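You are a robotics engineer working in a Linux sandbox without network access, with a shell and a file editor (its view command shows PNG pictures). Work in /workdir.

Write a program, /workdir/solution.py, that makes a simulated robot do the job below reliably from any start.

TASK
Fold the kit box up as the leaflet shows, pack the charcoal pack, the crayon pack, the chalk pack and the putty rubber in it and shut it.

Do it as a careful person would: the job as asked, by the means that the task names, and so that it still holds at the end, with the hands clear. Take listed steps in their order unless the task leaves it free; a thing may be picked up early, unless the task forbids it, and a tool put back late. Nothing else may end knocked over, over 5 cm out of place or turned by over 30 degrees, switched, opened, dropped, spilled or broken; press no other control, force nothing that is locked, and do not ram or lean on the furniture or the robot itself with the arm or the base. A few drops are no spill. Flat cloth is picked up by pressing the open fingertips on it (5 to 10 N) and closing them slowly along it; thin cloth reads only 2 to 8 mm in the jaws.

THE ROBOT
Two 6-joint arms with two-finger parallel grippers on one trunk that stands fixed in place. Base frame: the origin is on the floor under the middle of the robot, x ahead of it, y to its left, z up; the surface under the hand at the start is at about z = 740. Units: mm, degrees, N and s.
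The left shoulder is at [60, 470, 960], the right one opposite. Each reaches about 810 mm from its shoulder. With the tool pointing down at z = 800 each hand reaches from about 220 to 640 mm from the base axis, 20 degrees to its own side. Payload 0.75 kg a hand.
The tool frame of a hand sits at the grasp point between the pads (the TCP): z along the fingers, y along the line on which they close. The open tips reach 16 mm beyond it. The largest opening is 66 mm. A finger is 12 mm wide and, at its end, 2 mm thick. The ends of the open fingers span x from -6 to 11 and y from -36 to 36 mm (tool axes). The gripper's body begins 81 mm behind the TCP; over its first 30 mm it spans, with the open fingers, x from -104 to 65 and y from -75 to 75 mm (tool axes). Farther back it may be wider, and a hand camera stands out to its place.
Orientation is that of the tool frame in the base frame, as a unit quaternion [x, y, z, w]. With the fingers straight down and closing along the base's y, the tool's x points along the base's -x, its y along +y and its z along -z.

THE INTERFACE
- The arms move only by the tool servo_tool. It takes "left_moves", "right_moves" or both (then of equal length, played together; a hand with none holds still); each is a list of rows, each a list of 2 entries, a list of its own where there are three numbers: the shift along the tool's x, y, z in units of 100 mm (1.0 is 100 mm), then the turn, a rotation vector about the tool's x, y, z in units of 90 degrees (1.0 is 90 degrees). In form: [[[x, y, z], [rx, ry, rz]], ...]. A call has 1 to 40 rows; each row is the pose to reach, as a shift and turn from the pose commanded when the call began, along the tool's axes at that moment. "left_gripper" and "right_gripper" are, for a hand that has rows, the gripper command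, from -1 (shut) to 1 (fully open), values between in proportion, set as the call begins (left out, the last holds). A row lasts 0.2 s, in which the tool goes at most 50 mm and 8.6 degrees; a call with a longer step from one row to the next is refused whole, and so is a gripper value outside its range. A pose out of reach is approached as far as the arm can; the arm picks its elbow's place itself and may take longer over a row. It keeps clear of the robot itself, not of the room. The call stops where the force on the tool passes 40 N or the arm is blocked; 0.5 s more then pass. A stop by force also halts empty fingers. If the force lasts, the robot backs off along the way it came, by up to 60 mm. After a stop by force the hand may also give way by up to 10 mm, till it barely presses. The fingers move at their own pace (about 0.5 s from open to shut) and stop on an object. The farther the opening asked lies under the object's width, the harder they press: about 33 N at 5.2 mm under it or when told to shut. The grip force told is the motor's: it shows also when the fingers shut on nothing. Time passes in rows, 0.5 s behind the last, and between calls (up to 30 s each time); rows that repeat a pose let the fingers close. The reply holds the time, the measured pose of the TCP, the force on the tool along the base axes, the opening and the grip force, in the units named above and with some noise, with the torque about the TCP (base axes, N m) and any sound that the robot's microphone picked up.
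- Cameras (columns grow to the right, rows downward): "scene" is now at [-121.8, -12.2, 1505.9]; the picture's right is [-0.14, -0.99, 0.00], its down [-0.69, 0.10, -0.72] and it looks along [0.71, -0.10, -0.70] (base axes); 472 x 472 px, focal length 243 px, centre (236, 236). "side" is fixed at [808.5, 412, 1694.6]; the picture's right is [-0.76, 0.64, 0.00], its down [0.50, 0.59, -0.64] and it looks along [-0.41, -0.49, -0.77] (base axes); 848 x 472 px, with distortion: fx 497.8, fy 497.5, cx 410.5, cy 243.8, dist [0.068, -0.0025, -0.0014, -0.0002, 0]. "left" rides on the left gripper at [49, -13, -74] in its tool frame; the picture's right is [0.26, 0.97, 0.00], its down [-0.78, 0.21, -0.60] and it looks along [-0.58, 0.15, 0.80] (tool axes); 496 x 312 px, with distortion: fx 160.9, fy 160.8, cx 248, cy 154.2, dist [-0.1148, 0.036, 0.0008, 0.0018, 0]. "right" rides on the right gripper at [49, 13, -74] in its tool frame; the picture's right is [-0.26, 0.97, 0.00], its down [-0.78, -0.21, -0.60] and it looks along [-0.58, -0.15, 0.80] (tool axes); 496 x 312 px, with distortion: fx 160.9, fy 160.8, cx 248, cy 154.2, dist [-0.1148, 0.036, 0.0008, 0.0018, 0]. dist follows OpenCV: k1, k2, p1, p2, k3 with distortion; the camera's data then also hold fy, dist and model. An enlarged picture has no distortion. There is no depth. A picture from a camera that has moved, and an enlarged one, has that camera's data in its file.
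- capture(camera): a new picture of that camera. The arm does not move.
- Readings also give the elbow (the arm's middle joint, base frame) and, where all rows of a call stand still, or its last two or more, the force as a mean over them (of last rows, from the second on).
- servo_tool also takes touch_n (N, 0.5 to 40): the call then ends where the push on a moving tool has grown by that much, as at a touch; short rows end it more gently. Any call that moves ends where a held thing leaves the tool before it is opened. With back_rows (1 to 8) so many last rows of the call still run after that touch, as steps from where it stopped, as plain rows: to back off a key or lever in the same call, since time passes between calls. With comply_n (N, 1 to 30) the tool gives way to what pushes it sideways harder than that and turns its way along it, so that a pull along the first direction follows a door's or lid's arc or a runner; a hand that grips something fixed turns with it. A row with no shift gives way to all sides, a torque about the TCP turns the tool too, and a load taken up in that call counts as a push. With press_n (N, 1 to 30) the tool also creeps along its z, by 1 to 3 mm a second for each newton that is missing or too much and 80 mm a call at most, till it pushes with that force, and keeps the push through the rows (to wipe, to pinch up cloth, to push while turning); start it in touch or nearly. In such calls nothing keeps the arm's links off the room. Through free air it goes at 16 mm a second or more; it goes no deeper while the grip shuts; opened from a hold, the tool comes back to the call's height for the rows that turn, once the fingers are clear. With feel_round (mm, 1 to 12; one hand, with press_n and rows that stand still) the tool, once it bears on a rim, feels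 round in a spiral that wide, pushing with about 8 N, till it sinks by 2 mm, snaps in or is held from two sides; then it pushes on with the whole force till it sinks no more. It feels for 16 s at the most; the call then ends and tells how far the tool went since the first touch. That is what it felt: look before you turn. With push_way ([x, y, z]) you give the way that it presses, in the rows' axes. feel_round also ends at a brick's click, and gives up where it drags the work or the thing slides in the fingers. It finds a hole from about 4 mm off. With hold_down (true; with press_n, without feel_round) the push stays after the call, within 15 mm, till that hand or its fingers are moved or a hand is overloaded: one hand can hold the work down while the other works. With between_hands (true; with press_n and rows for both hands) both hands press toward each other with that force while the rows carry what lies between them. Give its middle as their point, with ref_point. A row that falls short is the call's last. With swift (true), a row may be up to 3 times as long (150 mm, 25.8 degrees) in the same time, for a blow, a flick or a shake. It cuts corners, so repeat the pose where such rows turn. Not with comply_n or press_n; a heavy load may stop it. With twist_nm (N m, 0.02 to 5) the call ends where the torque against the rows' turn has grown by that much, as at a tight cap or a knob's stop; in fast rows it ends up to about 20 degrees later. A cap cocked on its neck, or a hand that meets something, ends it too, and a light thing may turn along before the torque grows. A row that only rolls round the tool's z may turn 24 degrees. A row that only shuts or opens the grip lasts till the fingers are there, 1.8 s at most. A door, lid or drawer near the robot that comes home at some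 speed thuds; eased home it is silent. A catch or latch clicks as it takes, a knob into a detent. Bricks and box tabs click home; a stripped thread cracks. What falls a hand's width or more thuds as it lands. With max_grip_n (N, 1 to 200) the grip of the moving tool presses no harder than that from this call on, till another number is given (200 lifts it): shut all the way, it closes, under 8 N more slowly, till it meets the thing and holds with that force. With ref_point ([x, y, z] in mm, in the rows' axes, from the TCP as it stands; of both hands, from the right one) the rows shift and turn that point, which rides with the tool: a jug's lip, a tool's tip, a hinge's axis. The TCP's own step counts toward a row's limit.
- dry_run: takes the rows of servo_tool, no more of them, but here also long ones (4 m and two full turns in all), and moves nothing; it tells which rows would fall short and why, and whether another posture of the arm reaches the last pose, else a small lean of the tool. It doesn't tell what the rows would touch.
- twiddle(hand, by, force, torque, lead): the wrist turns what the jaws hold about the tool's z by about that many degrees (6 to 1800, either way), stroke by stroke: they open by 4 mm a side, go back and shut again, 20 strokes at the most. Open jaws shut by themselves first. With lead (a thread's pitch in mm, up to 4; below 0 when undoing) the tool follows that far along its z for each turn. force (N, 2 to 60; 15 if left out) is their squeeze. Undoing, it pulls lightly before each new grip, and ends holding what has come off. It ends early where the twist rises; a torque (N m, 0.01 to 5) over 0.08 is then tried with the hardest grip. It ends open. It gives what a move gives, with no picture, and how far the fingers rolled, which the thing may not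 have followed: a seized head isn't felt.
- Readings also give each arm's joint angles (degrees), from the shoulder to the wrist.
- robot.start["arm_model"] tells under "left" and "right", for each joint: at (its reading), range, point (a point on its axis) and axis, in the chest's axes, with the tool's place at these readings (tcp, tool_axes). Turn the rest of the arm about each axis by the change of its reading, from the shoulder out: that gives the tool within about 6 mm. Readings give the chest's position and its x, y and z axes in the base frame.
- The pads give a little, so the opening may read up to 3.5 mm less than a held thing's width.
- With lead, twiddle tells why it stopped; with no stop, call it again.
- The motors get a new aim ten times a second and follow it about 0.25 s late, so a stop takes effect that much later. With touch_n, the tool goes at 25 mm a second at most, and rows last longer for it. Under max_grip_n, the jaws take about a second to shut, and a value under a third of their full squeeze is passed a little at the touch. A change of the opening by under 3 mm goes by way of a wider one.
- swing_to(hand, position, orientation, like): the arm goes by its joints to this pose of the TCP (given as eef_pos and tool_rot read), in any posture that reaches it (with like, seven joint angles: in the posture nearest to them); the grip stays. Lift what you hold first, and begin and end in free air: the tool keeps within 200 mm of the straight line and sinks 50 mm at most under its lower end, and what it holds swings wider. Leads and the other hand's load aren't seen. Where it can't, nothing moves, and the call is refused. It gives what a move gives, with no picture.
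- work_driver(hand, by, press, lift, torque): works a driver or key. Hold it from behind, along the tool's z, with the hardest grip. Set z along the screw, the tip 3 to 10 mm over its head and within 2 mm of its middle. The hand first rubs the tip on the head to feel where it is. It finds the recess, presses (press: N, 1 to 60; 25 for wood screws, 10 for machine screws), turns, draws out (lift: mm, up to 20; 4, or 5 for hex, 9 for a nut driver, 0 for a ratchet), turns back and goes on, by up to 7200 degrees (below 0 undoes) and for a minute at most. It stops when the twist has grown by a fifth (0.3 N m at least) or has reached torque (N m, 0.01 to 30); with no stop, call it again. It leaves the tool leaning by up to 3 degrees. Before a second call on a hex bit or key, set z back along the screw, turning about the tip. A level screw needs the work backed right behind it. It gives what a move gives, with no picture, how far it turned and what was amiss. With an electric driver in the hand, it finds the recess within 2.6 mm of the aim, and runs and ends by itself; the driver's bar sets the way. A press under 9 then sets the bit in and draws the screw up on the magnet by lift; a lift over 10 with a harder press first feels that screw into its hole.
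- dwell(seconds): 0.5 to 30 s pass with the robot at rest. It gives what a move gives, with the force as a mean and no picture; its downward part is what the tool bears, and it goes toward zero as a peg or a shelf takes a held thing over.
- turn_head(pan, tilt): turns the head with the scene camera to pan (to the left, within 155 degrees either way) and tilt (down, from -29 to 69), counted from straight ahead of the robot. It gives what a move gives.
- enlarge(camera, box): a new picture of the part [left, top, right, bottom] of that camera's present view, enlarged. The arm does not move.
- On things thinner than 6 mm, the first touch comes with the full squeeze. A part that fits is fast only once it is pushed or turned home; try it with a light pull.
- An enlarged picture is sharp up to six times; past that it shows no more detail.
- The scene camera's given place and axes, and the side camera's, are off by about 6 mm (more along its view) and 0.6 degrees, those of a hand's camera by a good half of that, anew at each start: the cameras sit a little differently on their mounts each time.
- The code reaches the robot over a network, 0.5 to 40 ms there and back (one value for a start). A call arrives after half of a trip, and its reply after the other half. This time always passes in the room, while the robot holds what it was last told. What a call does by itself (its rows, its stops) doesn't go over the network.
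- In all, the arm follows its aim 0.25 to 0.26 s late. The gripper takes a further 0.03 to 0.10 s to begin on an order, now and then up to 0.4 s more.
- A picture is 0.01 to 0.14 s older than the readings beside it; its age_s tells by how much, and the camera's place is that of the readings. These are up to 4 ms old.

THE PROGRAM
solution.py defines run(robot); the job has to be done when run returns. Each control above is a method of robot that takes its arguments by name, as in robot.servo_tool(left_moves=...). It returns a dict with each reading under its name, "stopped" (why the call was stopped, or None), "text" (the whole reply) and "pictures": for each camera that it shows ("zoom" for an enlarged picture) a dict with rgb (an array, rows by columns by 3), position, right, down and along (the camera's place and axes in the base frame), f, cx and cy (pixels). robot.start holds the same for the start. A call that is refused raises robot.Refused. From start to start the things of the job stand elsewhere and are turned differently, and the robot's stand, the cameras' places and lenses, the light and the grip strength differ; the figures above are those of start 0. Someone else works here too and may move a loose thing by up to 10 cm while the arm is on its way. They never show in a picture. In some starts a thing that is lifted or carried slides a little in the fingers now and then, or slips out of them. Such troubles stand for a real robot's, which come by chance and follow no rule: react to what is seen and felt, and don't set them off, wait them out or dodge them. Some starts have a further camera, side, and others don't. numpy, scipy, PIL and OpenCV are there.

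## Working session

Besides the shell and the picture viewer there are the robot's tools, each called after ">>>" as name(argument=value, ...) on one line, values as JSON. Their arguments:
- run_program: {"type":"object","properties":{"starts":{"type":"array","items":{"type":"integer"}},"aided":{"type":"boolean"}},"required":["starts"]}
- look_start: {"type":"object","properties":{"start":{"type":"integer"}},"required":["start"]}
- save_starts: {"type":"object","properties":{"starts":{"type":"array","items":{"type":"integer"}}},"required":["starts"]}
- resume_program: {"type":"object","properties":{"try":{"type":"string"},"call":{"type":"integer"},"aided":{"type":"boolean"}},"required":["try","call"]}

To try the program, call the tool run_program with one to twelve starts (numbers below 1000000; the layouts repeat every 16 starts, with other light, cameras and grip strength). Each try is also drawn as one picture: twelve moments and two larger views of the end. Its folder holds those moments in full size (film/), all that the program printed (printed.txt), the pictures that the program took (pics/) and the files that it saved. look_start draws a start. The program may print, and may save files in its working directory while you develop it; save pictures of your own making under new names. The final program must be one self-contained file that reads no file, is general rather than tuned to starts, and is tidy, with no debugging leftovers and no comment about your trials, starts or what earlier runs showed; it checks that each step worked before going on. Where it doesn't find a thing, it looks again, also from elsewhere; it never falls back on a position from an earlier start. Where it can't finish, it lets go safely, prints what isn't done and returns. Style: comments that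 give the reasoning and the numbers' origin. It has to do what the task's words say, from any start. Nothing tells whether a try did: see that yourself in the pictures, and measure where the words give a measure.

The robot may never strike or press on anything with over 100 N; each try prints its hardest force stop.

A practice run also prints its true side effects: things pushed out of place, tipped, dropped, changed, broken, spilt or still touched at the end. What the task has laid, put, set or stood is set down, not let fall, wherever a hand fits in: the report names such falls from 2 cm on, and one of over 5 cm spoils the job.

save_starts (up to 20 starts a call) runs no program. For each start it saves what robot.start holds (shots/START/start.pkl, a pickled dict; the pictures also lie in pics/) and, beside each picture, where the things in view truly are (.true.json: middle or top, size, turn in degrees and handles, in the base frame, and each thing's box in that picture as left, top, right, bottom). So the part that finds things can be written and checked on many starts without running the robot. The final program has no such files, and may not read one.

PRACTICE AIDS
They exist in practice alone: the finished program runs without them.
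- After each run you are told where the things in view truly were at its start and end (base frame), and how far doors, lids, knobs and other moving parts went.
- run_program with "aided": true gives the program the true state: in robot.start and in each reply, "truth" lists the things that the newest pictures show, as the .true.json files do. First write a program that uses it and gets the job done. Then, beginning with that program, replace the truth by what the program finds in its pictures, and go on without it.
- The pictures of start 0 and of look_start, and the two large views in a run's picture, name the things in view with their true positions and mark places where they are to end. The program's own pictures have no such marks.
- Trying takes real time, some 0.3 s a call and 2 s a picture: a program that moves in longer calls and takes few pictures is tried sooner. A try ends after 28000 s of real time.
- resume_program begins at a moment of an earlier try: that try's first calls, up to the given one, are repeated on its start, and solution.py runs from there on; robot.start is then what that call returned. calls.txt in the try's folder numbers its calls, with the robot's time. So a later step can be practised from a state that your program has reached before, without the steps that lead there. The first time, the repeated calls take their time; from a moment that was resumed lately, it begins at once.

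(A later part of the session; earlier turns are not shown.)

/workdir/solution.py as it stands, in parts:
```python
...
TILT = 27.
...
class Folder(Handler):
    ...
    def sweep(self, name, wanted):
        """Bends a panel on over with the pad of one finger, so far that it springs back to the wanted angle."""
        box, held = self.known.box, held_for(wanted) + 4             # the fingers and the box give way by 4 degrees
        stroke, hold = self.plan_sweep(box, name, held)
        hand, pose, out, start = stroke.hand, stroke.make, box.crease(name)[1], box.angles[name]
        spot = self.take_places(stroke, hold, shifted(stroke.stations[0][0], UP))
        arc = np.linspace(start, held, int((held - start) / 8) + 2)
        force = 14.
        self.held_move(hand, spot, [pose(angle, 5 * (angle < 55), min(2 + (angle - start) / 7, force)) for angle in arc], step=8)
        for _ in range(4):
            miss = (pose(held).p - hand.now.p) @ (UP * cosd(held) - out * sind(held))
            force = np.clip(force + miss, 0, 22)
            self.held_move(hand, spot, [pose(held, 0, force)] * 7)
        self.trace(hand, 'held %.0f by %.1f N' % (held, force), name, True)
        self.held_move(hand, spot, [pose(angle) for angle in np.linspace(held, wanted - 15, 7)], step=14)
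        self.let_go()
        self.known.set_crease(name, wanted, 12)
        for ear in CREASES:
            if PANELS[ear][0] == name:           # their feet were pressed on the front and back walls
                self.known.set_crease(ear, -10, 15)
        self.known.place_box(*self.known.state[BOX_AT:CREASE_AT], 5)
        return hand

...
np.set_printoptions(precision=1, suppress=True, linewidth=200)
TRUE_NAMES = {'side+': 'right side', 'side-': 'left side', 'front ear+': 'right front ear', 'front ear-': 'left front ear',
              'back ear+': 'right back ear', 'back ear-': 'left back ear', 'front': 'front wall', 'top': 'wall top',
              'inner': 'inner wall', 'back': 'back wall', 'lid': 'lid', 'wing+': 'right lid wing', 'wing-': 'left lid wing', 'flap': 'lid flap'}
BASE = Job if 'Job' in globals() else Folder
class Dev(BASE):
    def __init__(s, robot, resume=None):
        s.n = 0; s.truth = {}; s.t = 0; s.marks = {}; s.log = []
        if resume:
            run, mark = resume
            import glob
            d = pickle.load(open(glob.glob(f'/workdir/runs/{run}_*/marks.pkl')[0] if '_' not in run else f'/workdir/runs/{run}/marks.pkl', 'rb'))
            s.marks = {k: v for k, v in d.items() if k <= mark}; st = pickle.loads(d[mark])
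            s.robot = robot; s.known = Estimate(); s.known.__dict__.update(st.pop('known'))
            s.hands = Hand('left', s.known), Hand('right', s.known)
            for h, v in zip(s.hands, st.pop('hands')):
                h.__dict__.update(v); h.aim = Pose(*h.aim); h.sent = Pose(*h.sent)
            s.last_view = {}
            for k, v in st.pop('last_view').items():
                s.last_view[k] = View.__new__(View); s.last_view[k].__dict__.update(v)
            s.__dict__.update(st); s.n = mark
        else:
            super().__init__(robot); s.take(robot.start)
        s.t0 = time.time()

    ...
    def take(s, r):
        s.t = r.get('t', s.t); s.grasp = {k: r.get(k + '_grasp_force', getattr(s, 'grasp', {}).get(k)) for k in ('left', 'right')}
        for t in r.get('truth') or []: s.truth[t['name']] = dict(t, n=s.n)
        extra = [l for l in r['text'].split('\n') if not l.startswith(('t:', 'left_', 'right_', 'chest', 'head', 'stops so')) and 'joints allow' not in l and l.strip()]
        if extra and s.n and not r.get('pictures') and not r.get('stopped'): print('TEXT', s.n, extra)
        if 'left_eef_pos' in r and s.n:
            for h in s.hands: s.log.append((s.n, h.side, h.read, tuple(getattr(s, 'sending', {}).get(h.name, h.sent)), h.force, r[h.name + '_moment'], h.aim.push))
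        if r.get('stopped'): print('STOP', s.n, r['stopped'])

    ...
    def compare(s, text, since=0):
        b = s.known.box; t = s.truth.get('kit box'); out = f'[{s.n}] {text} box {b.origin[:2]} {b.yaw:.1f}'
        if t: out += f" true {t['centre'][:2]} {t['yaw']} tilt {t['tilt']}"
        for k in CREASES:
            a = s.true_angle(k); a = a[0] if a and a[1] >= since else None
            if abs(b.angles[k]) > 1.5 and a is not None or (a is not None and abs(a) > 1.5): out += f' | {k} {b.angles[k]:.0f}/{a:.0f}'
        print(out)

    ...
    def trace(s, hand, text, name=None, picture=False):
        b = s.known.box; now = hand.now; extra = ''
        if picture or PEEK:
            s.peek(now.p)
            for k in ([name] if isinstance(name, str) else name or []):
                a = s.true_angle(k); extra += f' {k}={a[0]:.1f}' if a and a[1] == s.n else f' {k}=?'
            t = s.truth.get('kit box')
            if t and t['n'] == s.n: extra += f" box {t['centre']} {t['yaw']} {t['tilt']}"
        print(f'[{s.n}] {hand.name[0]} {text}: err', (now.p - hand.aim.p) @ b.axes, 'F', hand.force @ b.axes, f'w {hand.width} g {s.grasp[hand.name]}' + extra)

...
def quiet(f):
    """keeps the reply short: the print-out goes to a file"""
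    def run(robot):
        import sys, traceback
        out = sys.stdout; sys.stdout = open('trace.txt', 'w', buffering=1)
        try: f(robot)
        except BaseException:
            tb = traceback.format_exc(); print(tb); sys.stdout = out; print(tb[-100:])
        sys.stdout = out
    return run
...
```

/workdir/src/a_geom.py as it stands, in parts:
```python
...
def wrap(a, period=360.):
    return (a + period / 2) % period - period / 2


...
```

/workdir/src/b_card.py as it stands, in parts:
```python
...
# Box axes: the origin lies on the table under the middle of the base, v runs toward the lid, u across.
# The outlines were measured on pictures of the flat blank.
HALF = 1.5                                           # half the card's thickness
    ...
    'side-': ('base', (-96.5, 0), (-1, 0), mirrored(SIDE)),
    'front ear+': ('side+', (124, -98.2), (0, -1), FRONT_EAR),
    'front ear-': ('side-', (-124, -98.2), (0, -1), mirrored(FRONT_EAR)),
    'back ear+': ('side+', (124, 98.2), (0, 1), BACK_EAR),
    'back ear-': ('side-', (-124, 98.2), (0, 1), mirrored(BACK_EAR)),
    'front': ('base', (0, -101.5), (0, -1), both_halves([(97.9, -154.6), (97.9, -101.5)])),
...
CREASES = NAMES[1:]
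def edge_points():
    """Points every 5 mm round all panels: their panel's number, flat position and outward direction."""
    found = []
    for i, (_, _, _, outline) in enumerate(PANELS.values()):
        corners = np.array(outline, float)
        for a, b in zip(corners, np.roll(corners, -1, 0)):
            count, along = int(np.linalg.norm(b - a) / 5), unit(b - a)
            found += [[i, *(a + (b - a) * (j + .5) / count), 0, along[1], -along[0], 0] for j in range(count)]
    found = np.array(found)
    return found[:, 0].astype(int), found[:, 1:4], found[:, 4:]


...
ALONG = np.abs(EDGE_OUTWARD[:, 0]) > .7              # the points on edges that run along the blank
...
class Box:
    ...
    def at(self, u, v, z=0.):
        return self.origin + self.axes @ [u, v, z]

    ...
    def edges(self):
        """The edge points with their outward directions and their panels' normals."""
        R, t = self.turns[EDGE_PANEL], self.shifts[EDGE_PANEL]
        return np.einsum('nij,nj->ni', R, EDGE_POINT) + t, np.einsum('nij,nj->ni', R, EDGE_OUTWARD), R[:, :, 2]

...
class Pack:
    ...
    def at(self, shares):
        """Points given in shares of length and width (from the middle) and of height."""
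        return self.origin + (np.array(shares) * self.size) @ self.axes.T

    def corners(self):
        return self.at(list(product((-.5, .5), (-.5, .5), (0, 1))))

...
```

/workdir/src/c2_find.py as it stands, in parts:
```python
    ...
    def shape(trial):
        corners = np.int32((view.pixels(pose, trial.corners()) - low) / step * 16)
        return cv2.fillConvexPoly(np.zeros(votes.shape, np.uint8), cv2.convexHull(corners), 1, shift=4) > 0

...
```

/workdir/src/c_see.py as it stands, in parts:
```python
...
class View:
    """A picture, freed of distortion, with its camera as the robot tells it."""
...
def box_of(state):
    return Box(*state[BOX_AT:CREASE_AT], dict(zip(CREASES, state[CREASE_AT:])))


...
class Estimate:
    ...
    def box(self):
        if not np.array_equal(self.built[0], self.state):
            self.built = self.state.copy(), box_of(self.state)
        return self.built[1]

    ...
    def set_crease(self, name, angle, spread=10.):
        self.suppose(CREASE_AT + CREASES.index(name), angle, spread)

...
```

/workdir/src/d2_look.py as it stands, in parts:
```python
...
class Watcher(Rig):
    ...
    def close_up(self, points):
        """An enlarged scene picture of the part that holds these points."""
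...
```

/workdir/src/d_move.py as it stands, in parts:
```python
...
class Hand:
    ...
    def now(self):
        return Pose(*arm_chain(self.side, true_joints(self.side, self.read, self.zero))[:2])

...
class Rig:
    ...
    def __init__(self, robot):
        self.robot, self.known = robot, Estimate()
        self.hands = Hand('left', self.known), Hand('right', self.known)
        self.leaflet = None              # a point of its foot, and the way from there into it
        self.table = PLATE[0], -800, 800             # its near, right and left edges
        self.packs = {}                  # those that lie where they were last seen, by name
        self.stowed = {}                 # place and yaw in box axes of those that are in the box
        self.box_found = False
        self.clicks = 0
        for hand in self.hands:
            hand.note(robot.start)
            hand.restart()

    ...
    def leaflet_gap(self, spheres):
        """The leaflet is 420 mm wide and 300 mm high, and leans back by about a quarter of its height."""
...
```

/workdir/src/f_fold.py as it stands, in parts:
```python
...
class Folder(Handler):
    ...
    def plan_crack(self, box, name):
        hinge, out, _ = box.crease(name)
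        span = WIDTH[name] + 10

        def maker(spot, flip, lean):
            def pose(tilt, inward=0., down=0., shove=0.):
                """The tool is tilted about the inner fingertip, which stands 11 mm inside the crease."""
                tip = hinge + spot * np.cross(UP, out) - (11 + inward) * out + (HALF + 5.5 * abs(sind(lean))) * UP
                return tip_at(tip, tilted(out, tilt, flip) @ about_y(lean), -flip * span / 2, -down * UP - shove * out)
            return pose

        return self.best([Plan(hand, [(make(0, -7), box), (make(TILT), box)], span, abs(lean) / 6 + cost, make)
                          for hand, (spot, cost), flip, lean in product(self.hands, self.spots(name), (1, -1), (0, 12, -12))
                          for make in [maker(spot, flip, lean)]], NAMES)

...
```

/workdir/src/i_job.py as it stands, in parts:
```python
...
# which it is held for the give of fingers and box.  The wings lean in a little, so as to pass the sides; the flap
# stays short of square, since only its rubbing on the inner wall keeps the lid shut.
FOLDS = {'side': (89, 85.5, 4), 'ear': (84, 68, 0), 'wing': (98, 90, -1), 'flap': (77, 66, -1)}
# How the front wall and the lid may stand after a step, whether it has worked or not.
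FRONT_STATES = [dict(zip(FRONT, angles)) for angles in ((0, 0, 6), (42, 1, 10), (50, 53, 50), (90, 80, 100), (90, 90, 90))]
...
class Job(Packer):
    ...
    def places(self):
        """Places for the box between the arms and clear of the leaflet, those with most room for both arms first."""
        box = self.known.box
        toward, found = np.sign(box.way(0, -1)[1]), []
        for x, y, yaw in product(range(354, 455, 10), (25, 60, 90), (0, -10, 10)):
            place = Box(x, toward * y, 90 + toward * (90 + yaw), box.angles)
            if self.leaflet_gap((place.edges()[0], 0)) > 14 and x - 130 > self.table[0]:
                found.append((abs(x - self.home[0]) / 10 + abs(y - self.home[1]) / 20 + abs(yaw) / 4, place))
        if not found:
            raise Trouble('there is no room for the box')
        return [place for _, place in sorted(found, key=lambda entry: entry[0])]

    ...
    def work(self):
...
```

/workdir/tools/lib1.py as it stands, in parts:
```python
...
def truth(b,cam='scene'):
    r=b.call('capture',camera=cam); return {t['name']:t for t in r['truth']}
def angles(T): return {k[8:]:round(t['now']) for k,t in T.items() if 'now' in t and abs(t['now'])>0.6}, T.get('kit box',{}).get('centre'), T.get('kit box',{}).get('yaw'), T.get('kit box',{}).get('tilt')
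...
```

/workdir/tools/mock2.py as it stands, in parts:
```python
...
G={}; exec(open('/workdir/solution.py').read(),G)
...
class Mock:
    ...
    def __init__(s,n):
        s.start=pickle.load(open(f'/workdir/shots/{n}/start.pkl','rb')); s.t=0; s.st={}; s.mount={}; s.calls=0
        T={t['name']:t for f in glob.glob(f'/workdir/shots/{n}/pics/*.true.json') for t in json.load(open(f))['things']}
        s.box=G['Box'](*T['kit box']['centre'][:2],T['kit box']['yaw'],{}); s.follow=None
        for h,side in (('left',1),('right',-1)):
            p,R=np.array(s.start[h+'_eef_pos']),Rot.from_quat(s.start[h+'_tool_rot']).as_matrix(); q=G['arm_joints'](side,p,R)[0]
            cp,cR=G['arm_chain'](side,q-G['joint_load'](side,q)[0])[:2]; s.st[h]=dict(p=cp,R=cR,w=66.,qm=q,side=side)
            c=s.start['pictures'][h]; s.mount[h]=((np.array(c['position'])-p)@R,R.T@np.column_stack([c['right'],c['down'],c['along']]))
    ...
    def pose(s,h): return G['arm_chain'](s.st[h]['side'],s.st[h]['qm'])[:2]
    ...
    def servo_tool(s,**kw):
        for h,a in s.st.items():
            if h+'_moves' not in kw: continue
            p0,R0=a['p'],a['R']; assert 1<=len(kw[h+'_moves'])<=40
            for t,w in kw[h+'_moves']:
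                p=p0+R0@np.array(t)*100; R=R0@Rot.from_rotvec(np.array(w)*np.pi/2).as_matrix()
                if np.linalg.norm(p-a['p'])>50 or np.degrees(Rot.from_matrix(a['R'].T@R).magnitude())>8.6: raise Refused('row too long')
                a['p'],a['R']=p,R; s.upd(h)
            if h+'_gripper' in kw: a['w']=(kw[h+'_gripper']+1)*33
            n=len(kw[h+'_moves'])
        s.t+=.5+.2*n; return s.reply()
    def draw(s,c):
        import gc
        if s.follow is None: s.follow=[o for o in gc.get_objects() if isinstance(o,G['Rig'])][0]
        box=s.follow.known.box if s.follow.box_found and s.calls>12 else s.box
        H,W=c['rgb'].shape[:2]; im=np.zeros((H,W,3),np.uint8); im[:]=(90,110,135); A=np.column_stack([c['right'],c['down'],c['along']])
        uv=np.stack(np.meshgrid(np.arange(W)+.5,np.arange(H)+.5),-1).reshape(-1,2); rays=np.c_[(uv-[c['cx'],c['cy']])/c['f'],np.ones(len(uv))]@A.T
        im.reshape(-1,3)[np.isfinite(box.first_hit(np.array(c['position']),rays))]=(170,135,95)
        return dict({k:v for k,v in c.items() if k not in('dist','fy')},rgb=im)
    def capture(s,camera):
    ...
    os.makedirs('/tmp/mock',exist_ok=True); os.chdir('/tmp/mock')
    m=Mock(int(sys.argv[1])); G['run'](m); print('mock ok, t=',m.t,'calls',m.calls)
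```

```bash
cd /workdir && df -h . | tail -1 && du -sh runs && python - <<'E'
p='src/i_job.py'; s=open(p).read()
s=s.replace("product(range(354, 455, 10), (25, 60, 90), (0, -10, 10))","product(range(354, 455, 10), (25, 60, 90, 125), range(-15, 16, 5))")
s=s.replace("self.leaflet_gap((place.edges()[0], 0)) > 14","self.leaflet_gap((place.edges()[0], 0)) > 11")
open(p,'w').write(s)
E
cat > tools/dev.py <<'E'
# ---- development only
import pickle, time, os, sys, glob, traceback
np.set_printoptions(precision=1, suppress=True, linewidth=200)
TRUE_NAMES = {'side+': 'right side', 'side-': 'left side', 'front ear+': 'right front ear', 'front ear-': 'left front ear',
              'back ear+': 'right back ear', 'back ear-': 'left back ear', 'front': 'front wall', 'top': 'wall top',
              'inner': 'inner wall', 'back': 'back wall', 'lid': 'lid', 'wing+': 'right lid wing', 'wing-': 'left lid wing', 'flap': 'lid flap'}
FIX = False
PEEK = False


def enc(o):
    if isinstance(o, (Pose, Load)): return ('@nt', type(o).__name__, [enc(x) for x in o])
    if isinstance(o, Hand): return ('@o', 'Hand', enc({k: v for k, v in o.__dict__.items() if k != 'known'}))
    if isinstance(o, View): return ('@o', 'View', enc({k: v for k, v in o.__dict__.items() if k not in ('rgb', 'colours', 'source')}))
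    if isinstance(o, Estimate): return ('@o', 'Estimate', dict(state=o.state, cov=o.cov, built=(None, None)))
    if isinstance(o, (Pack, Box)): return ('@o', type(o).__name__, o.__dict__)
    if type(o) is dict: return {k: enc(v) for k, v in o.items()}
    if type(o) in (list, tuple): return type(o)(enc(v) for v in o)
    return o


def dec(o):
    if type(o) is tuple and len(o) == 3 and isinstance(o[0], str) and o[0] == '@nt': return globals()[o[1]](*[dec(x) for x in o[2]])
    if type(o) is tuple and len(o) == 3 and isinstance(o[0], str) and o[0] == '@o':
        c = globals()[o[1]]; x = c.__new__(c); x.__dict__.update(dec(o[2])); return x
    if type(o) is dict: return {k: dec(v) for k, v in o.items()}
    if type(o) in (list, tuple): return type(o)(dec(v) for v in o)
    return o


def pack_view(v):
    return (v.camera, dict({k: x for k, x in v.source.items() if k != 'rgb'}, png=cv2.imencode('.png', v.source['rgb'])[1]), v.joints, v.spheres, v.tint)


def unpack_view(r):
    return View(r[0], dict(r[1], rgb=cv2.imdecode(r[1]['png'], 1)), r[2], r[3], r[4])


class Dev(Job):
    def __init__(s, robot, resume=None):
        s.n = 0; s.truth = {}; s.t = 0; s.marks = {}; s.side = None; s.grasp = {}
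        super().__init__(robot) if not resume else None
        if resume:
            run, mark = resume
            d = pickle.load(open(f'/workdir/runs/{run}/marks.pkl', 'rb'))
            s.marks = {k: v for k, v in d.items() if k <= mark}
            s.__dict__.update(dec(pickle.loads(d[mark]))); s.robot = robot; s.n = mark; s.step = None
            for h in s.hands: h.known = s.known
        else:
            s.heed(robot.start)
            c = robot.start.get('pictures', {}).get('side')
            if c: s.side = dict({k: np.array(v) for k, v in c.items() if k != 'rgb'}, shape=c['rgb'].shape[:2])
        s.t0 = time.time()

    def mark(s, text=''):
        s.marks[s.n] = pickle.dumps(enc({k: v for k, v in s.__dict__.items() if k not in ('robot', 'marks', 't0', 'step')}))
        pickle.dump(s.marks, open('marks.pkl', 'wb'))
        print(f'== {s.n} t={s.t:.0f} real={time.time()-s.t0:.0f} {text}')

    def heed(s, r):
        s.t = r.get('t', s.t); s.grasp = {k: r.get(k + '_grasp_force', s.grasp.get(k)) for k in ('left', 'right')}
        for t in r.get('truth') or []: s.truth[t['name']] = dict(t, n=s.n)
        extra = [l for l in r['text'].split('\n') if not l.startswith(('t:', 'left_', 'right_', 'chest', 'head', 'stops so')) and 'joints allow' not in l and l.strip()]
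        if extra and s.n and not r.get('pictures') and not r.get('stopped'): print('TEXT', s.n, extra)
        if r.get('stopped'): print('STOP', s.n, r['stopped'], [f.name + ':%d' % f.lineno for f in traceback.extract_stack()[-7:-2]])

    def call(s, control, **kw):
        s.n += 1
        try: r = super().call(control, **kw)
        except Trouble as e:
            print('REFUSED', s.n, control, str(e)[:150]); raise
        s.heed(r); return r

    def view_of(s, camera, picture):
        v = super().view_of(camera, picture); v.n = s.n; v.source = picture; return v

    def record(s, kind, views, **more):
        pickle.dump(dict(n=s.n, truth=dict(s.truth), views=[pack_view(v) for v in views], first=views[0].n, **more), open(f'{kind}{s.n:04d}.pkl', 'wb'))

    def update(s, views, reaches, guesses=None):
        before = s.known.state.copy(), s.known.cov.copy()
        ok = super().update(views, reaches, guesses)
        s.record('look', views, state=before[0], cov=before[1], reaches=reaches, guesses=guesses, after=s.known.state.copy(), ok=ok)
        s.compare('look' if ok else 'LOOK FAILED', views[0].n - 1, ok); return ok

    def true_angle(s, name):
        t = s.truth.get('kit box ' + TRUE_NAMES[name]); return t and (t['now'], t['n'])

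    def compare(s, text, since=0, ok=True):
        b = s.known.box; t = s.truth.get('kit box'); out = f'[{s.n}] {text} {b.origin[:2].round()} {b.yaw:.0f}'
        if t:
            out += f" err {(b.origin - t['centre'])[:2]} {wrap(b.yaw - t['yaw']):.1f}" + (f" TILT {t['tilt']}" if t['tilt'] else '')
        last = s.__dict__.setdefault('last_angles', {})
        for k in CREASES:
            a = s.true_angle(k); a = a[0] if a and a[1] >= since else None; e = b.angles[k]
            if a is None:
                if abs(e - last.get(k, 0)) > 2.5: out += f' | {k} {e:.0f}/?'; last[k] = e
            elif abs(e - a) > 3 or abs(a - last.get(k, 0)) > 2:
                out += f' | {k} {e:.0f}/{a:.0f}'; last[k] = a
                if FIX and ok and abs(e - a) > (3 if abs(a) < 12 and 'ear' not in k else 7): s.known.set_crease(k, a, 2); out += ' FIX'
        print(out)

    def confirm(s, hand):
        fit, got = s.known.fit, []
        def spy(views, *a):
            r = fit(views, *a); got.append((views, r)); return r
        s.known.fit = spy
        try: super().confirm(hand)
        except Trouble:
            s.record('confirm', got[0][0], state=s.known.state.copy(), cov=s.known.cov.copy()); raise
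        finally:
            del s.known.fit
            if got:
                state, _, wanted, fitting = got[0][1]
                moved = np.linalg.norm(box_of(state).edges()[0] - s.known.box.edges()[0], axis=1).max()
                print(f'[{s.n}] confirm {moved:.1f}', *['%d/%d' % (f[fitting].sum(), f[wanted].sum()) for f in (ALONG, ~ALONG)])

    def pack_error(s, p):
        t = s.truth.get(p.name)
        return f"{p.name[:4]} {p.origin[:2].round()}" + (f" err {(p.origin - t['centre'])[:2]} {wrap(p.yaw - t['yaw'], 180):.0f} z {t['centre'][2]} tilt {t['tilt']}" + ('' if t['n'] > s.n - 3 else ' old') if t else '')

    def measure(s, hand, pack):
        try:
            found = super().measure(hand, pack); print(f'[{s.n}] measure', s.pack_error(found)); return found
        except Trouble:
            print(f'[{s.n}] MEASURE FAILED', s.pack_error(pack)); raise
        finally:
            s.record('pack', [s.last_view[hand.name]], state=s.known.state.copy(), pack=enc(pack))

    def calibrate(s):
        super().calibrate()
        print('table', s.table, 'leaflet', s.leaflet and (s.leaflet[0][:2], s.leaflet[1][:2] * 57), *[s.pack_error(p) for p in s.packs.values()], sep='\n  ')

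    def drag(s, goal):
        print(f'drag to {goal.origin[:2]} {goal.yaw:.0f}'); super().drag(goal)

    def take(s, steps):
        s.mark(', '.join(step.name for step in steps)); return super().take(steps)

    def withdraw(s):
        print(f'[{s.n}] withdraw'); s.peek(s.known.box.at(0, 50), 260); super().withdraw()

    def peek(s, point, half=90):
        c = s.side
        try:
            if c is None: return s.close_up(np.array([point - half, point + half]))
            d = point - c['position']; z = d @ c['along']; u = c['cx'] + c['f'] * (d @ c['right']) / z; v = c['cy'] + c['f'] * (d @ c['down']) / z
            k = c['f'] * half / z; H, W = c['shape']
            s.call('enlarge', camera='side', box=[int(max(0, u - k * W / H)), int(max(0, v - k)), int(min(W, u + k * W / H)), int(min(H, v + k))])
        except Trouble: pass

    def trace(s, hand, text, name=None, picture=False):
        b = s.known.box; now = hand.now; extra = ''
        if picture or PEEK:
            s.peek(now.p)
            for k in ([name] if isinstance(name, str) else name or []):
                a = s.true_angle(k); extra += f' {k}={a[0]:.0f}' if a and a[1] == s.n else ''
            t = s.truth.get('kit box')
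            if t and t['n'] == s.n and t['tilt']: extra += f" tilt {t['tilt']}"
        print(f'[{s.n}] {hand.name[0]} {text}: e', ((now.p - hand.aim.p) @ b.axes).round(), 'F', (hand.force @ b.axes).round(), f'w {hand.width:.0f}' + extra)


def quiet(f):
    """keeps the reply short: the print-out goes to a file"""
    def run(robot):
        out = sys.stdout; sys.stdout = open('trace.txt', 'w', buffering=1)
        try: f(robot)
        except BaseException:
            tb = traceback.format_exc(); print(tb); sys.stdout = out; print(tb[-100:])
        sys.stdout = out
    return run
E
cat > tools/x1.py <<'E'
FIX = True
LIMIT_S = 1e9

@quiet
def run(robot):
    d = Dev(robot)
    advance = d.advance
    Dev.advance = lambda s: s.t < LIMIT_S and advance()
    d.work(); d.mark('end')
E
cat > tools/build.sh <<'E'
#!/bin/bash
# with arguments: development build; without: the clean program
cd /workdir
if [ $# -gt 0 ]; then cat src/*.py "$@" > solution.py; else cat src/*.py | grep -v 'self\.trace(\|self\.mark(' > solution.py; fi
python -m py_compile solution.py
E
export LC_ALL=C; ls src; sed -i 's#^cd /workdir#cd /workdir; F="src/a_geom.py src/b_card.py src/c_see.py src/c2_find.py src/d_move.py src/d2_look.py $(ls src/[e-z]_*.py)"#; s#cat src/\*.py#cat $F#g' tools/build.sh
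sed -i 's/^LIMIT_S = .*/LIMIT_S = 420/' tools/x1.py; tools/build.sh tools/dev.py tools/x1.py; export OMP_NUM_THREADS=1 OPENBLAS_NUM_THREADS=1; timeout 500 python tools/mock2.py 4; tail -30 /tmp/mock/trace.txt
```

```text
/dev/vda        252G  3.2G   78G   4% /
1.6G	runs
a_geom.py
b_card.py
c2_find.py
c_see.py
d2_look.py
d_move.py
e_job.py
f_fold.py
g_lid.py
h_packs.py
i_job.py
mock ok, t= 443.5000000000001 calls 214
[33] look [412.  36.] -165
[40] look [412.  37.] -165
table
  (185.0, np.float64(-800.0), np.float64(796.0))
  leaflet
  None
== 40 t=64 real=9 find the charcoal pack
find the charcoal pack: the charcoal pack is not to be seen
[86] withdraw
[100] look [412.  41.] -165
== 100 t=181 real=20 find the charcoal pack
find the charcoal pack: the charcoal pack is not to be seen
[147] withdraw
[161] look [412.  45.] -165
== 161 t=324 real=29 find the charcoal pack
find the charcoal pack: the charcoal pack is not to be seen
[207] withdraw
Not done: find the charcoal pack, and what comes after that.
== 214 t=444 real=37 end
```

```bash
cd /workdir && python - <<'E'
p='tools/mock2.py'; s=open(p).read()
s=s.replace("s.follow=None\n","s.follow=None; s.hold={}\n        s.packs={k:G['Pack'](k,(*T[k]['centre'][:2],740),T[k]['yaw']) for k in G['PACKS']}\n",1)
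s=s.replace("            if h+'_gripper' in kw: a['w']=(kw[h+'_gripper']+1)*33\n","""            if h in s.hold:
                k,o,A=s.hold[h]; p,R=s.pose(h); B=R@A; s.packs[k]=G['Pack'](k,p+R@o,np.degrees(np.arctan2(B[1,0],B[0,0])))
            if h+'_gripper' in kw:
                a['w']=(kw[h+'_gripper']+1)*33; p,R=s.pose(h); s.hold.pop(h,None)
                for k,q in s.packs.items():
                    if a['w']<1 and np.linalg.norm(q.origin+[0,0,18]-p)<30 and kw.get('max_grip_n')==20:
                        a['w']=q.size[int(abs(R[:,1]@q.axes[:,1])>.7)]-1; s.hold[h]=k,(q.origin-p)@R,R.T@q.axes
""")
s=s.replace("s.calls>12 else s.box","s.calls>45 else s.box")
s=s.replace("        return dict({k:v for k,v in c.items() if k not in('dist','fy')},rgb=im)","""        for k,col in zip(s.packs,((60,58,58),(190,75,60),(60,120,60),(215,165,65))):
            d=(s.packs[k].corners()-c['position'])@A
            if d[:,2].min()>10: cv2.fillConvexPoly(im,cv2.convexHull(np.int32((d[:,:2]/d[:,2:]*c['f']+[c['cx']-.5,c['cy']-.5])*16)),col,shift=4)
        return dict({k:v for k,v in c.items() if k not in('dist','fy')},rgb=im)""")
s=s.replace("        box=s.follow.known.box if","        if s.follow.box_found and getattr(s,'want',None) is not None: s.box=s.want; s.want=None\n        box=G['Box'](*s.box.origin[:2],s.box.yaw,s.follow.known.box.angles)\n        _=s.follow.known.box if")
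s=s.replace("m=Mock(int(sys.argv[1]));","m=Mock(int(sys.argv[1])); od=G['Job'].drag\n    def drag(j,g): od(j,g); m.want=g\n    G['Job'].drag=drag; op=G['Job'].press_front\n    def pf(j,u): op(j,u); j.clicks=2\n    G['Job'].press_front=pf; G['LIMIT_S']=1e9;")
open(p,'w').write(s)
E
export OMP_NUM_THREADS=1 OPENBLAS_NUM_THREADS=1; (timeout 570 python tools/mock2.py 0; grep -v "^\[.*\] [lr] \|confirm" /tmp/mock/trace.txt | cut -c1-150 | tail -90)
```

```text
mock ok, t= 361.09999999999985 calls 230
[33] look [ 452. -152.] -159
[40] look [ 452. -152.] -159
table
  (185.0, np.float64(-800.0), np.float64(720.0))
  leaflet
  None
  char [364. 344.]
  cray [484. 152.]
  chal [ 352. -508.]
  putt [ 404. -616.]
== 40 t=72 real=12 move the charcoal pack
[42] measure char [363. 345.]
[53] measure char [370. 440.]
== 53 t=88 real=15 move the crayon pack
[55] measure cray [478. 150.]
[66] measure cray [555. 420.]
== 66 t=104 real=17 crack side-, crack side+
drag to [424.  60.] -180
[84] look [424.  60.] -180
== 84 t=134 real=28 crack side-, crack side+
[106] look [424.  60.] -180
== 106 t=170 real=33 crack side-, crack side+
[128] look [424.  60.] -180
== 128 t=206 real=39 crack side-, crack side+
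[150] look [424.  60.] -180
== 150 t=241 real=45 crack side-, crack side+
crack side-: a pose is out of reach
[153] withdraw
[167] look [424.  60.] -180
== 167 t=261 real=50 crack side-, crack side+
[189] look [424.  60.] -180
== 189 t=296 real=55 crack side-, crack side+
crack side-: a pose is out of reach
[192] withdraw
[206] look [424.  60.] -180
== 206 t=316 real=60 crack side-, crack side+
[228] look [424.  60.] -180
== 228 t=353 real=64 crack side-, crack side+
Not done: crack side-, crack side+, and what comes after that.
== 230 t=361 real=65 end
```

```bash
cd /workdir && sed -i 's/\[(make(0, -7), box), (make(TILT), box)\]/[(make(-4, -7), box), (make(TILT, TILT \/ 5), box)]/' src/f_fold.py && sed -i "s/p,R=s.pose(h); s.hold.pop(h,None)/p,R=s.pose(h); s.hold.pop(h,None); a['w']=52 if kw.get('max_grip_n')==15 and a['w']>20 else a['w']/" tools/mock2.py && tools/build.sh tools/dev.py tools/x1.py; export OMP_NUM_THREADS=1 OPENBLAS_NUM_THREADS=1; (timeout 570 python tools/mock2.py 0; grep -v "^\[.*\] [lr] \|confirm\|\] look" /tmp/mock/trace.txt | cut -c1-150 | tail -70)
```

```text
mock ok, t= 1202.8000000000004 calls 706
table
  (185.0, np.float64(-800.0), np.float64(720.0))
  leaflet
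  None
  char [364. 344.]
  cray [484. 152.]
  chal [ 352. -508.]
  putt [ 404. -616.]
== 40 t=72 real=11 move the charcoal pack
[42] measure char [363. 345.]
[53] measure char [370. 440.]
== 53 t=88 real=13 move the crayon pack
[55] measure cray [478. 150.]
[66] measure cray [555. 420.]
== 66 t=104 real=15 crack side-, crack side+
drag to [424.  60.] -180
== 84 t=135 real=23 crack side-, crack side+
== 106 t=171 real=27 fold side-, crack side+
== 129 t=213 real=33 crack side+
== 151 t=248 real=37 fold side+
== 174 t=294 real=43 fold back ear-, fold front ear-, fold back ear+, fold front ear+
== 197 t=335 real=48 hook front ear-, fold front ear+, fold back ear+
== 216 t=366 real=52 fold front ear-, fold back ear+, fold front ear+
== 239 t=409 real=57 fold front ear+, fold back ear+
== 262 t=452 real=62 fold back ear+
== 286 t=498 real=67 square the sides
== 305 t=532 real=73 crack inner
== 327 t=571 real=78 raise the front
== 348 t=612 real=85 roll the front
== 382 t=668 real=93 press the front
== 399 t=699 real=98 crack wing-, crack flap, crack wing+
== 421 t=733 real=103 fold wing-, crack flap, crack wing+
== 444 t=773 real=110 crack flap, crack wing+
== 466 t=810 real=115 fold flap, crack wing+
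== 489 t=850 real=121 crack wing+
== 511 t=882 real=126 fold wing+
drag to [414.  60.] -180
== 529 t=909 real=138 fold wing+
== 552 t=954 real=144 pack the charcoal pack
drag to [404.  25.] -180
== 570 t=979 real=152 pack the charcoal pack
[572] measure char [371. 440.]
[584] measure char [405.  72.]
== 584 t=998 real=155 pack the crayon pack
[586] measure cray [556. 420.]
[598] measure cray [380.  17.]
== 598 t=1018 real=155 pack the chalk pack
[601] measure chal [ 351. -507.]
[613] measure chal [373. -45.]
== 613 t=1046 real=156 pack the putty rubber
[615] measure putt [ 405. -617.]
[617] measure putt [ 405. -617.]
[629] measure putt [446. -45.]
== 629 t=1070 real=158 count the packs
== 637 t=1081 real=162 lift the lid
== 661 t=1122 real=168 shut the lid
The box is packed and shut.
== 706 t=1203 real=177 end
```

```bash
cd /workdir && sed -i 's/^LIMIT_S = .*/LIMIT_S = 1700/' tools/x1.py && tools/build.sh tools/dev.py tools/x1.py
```

```text
(no output)
```

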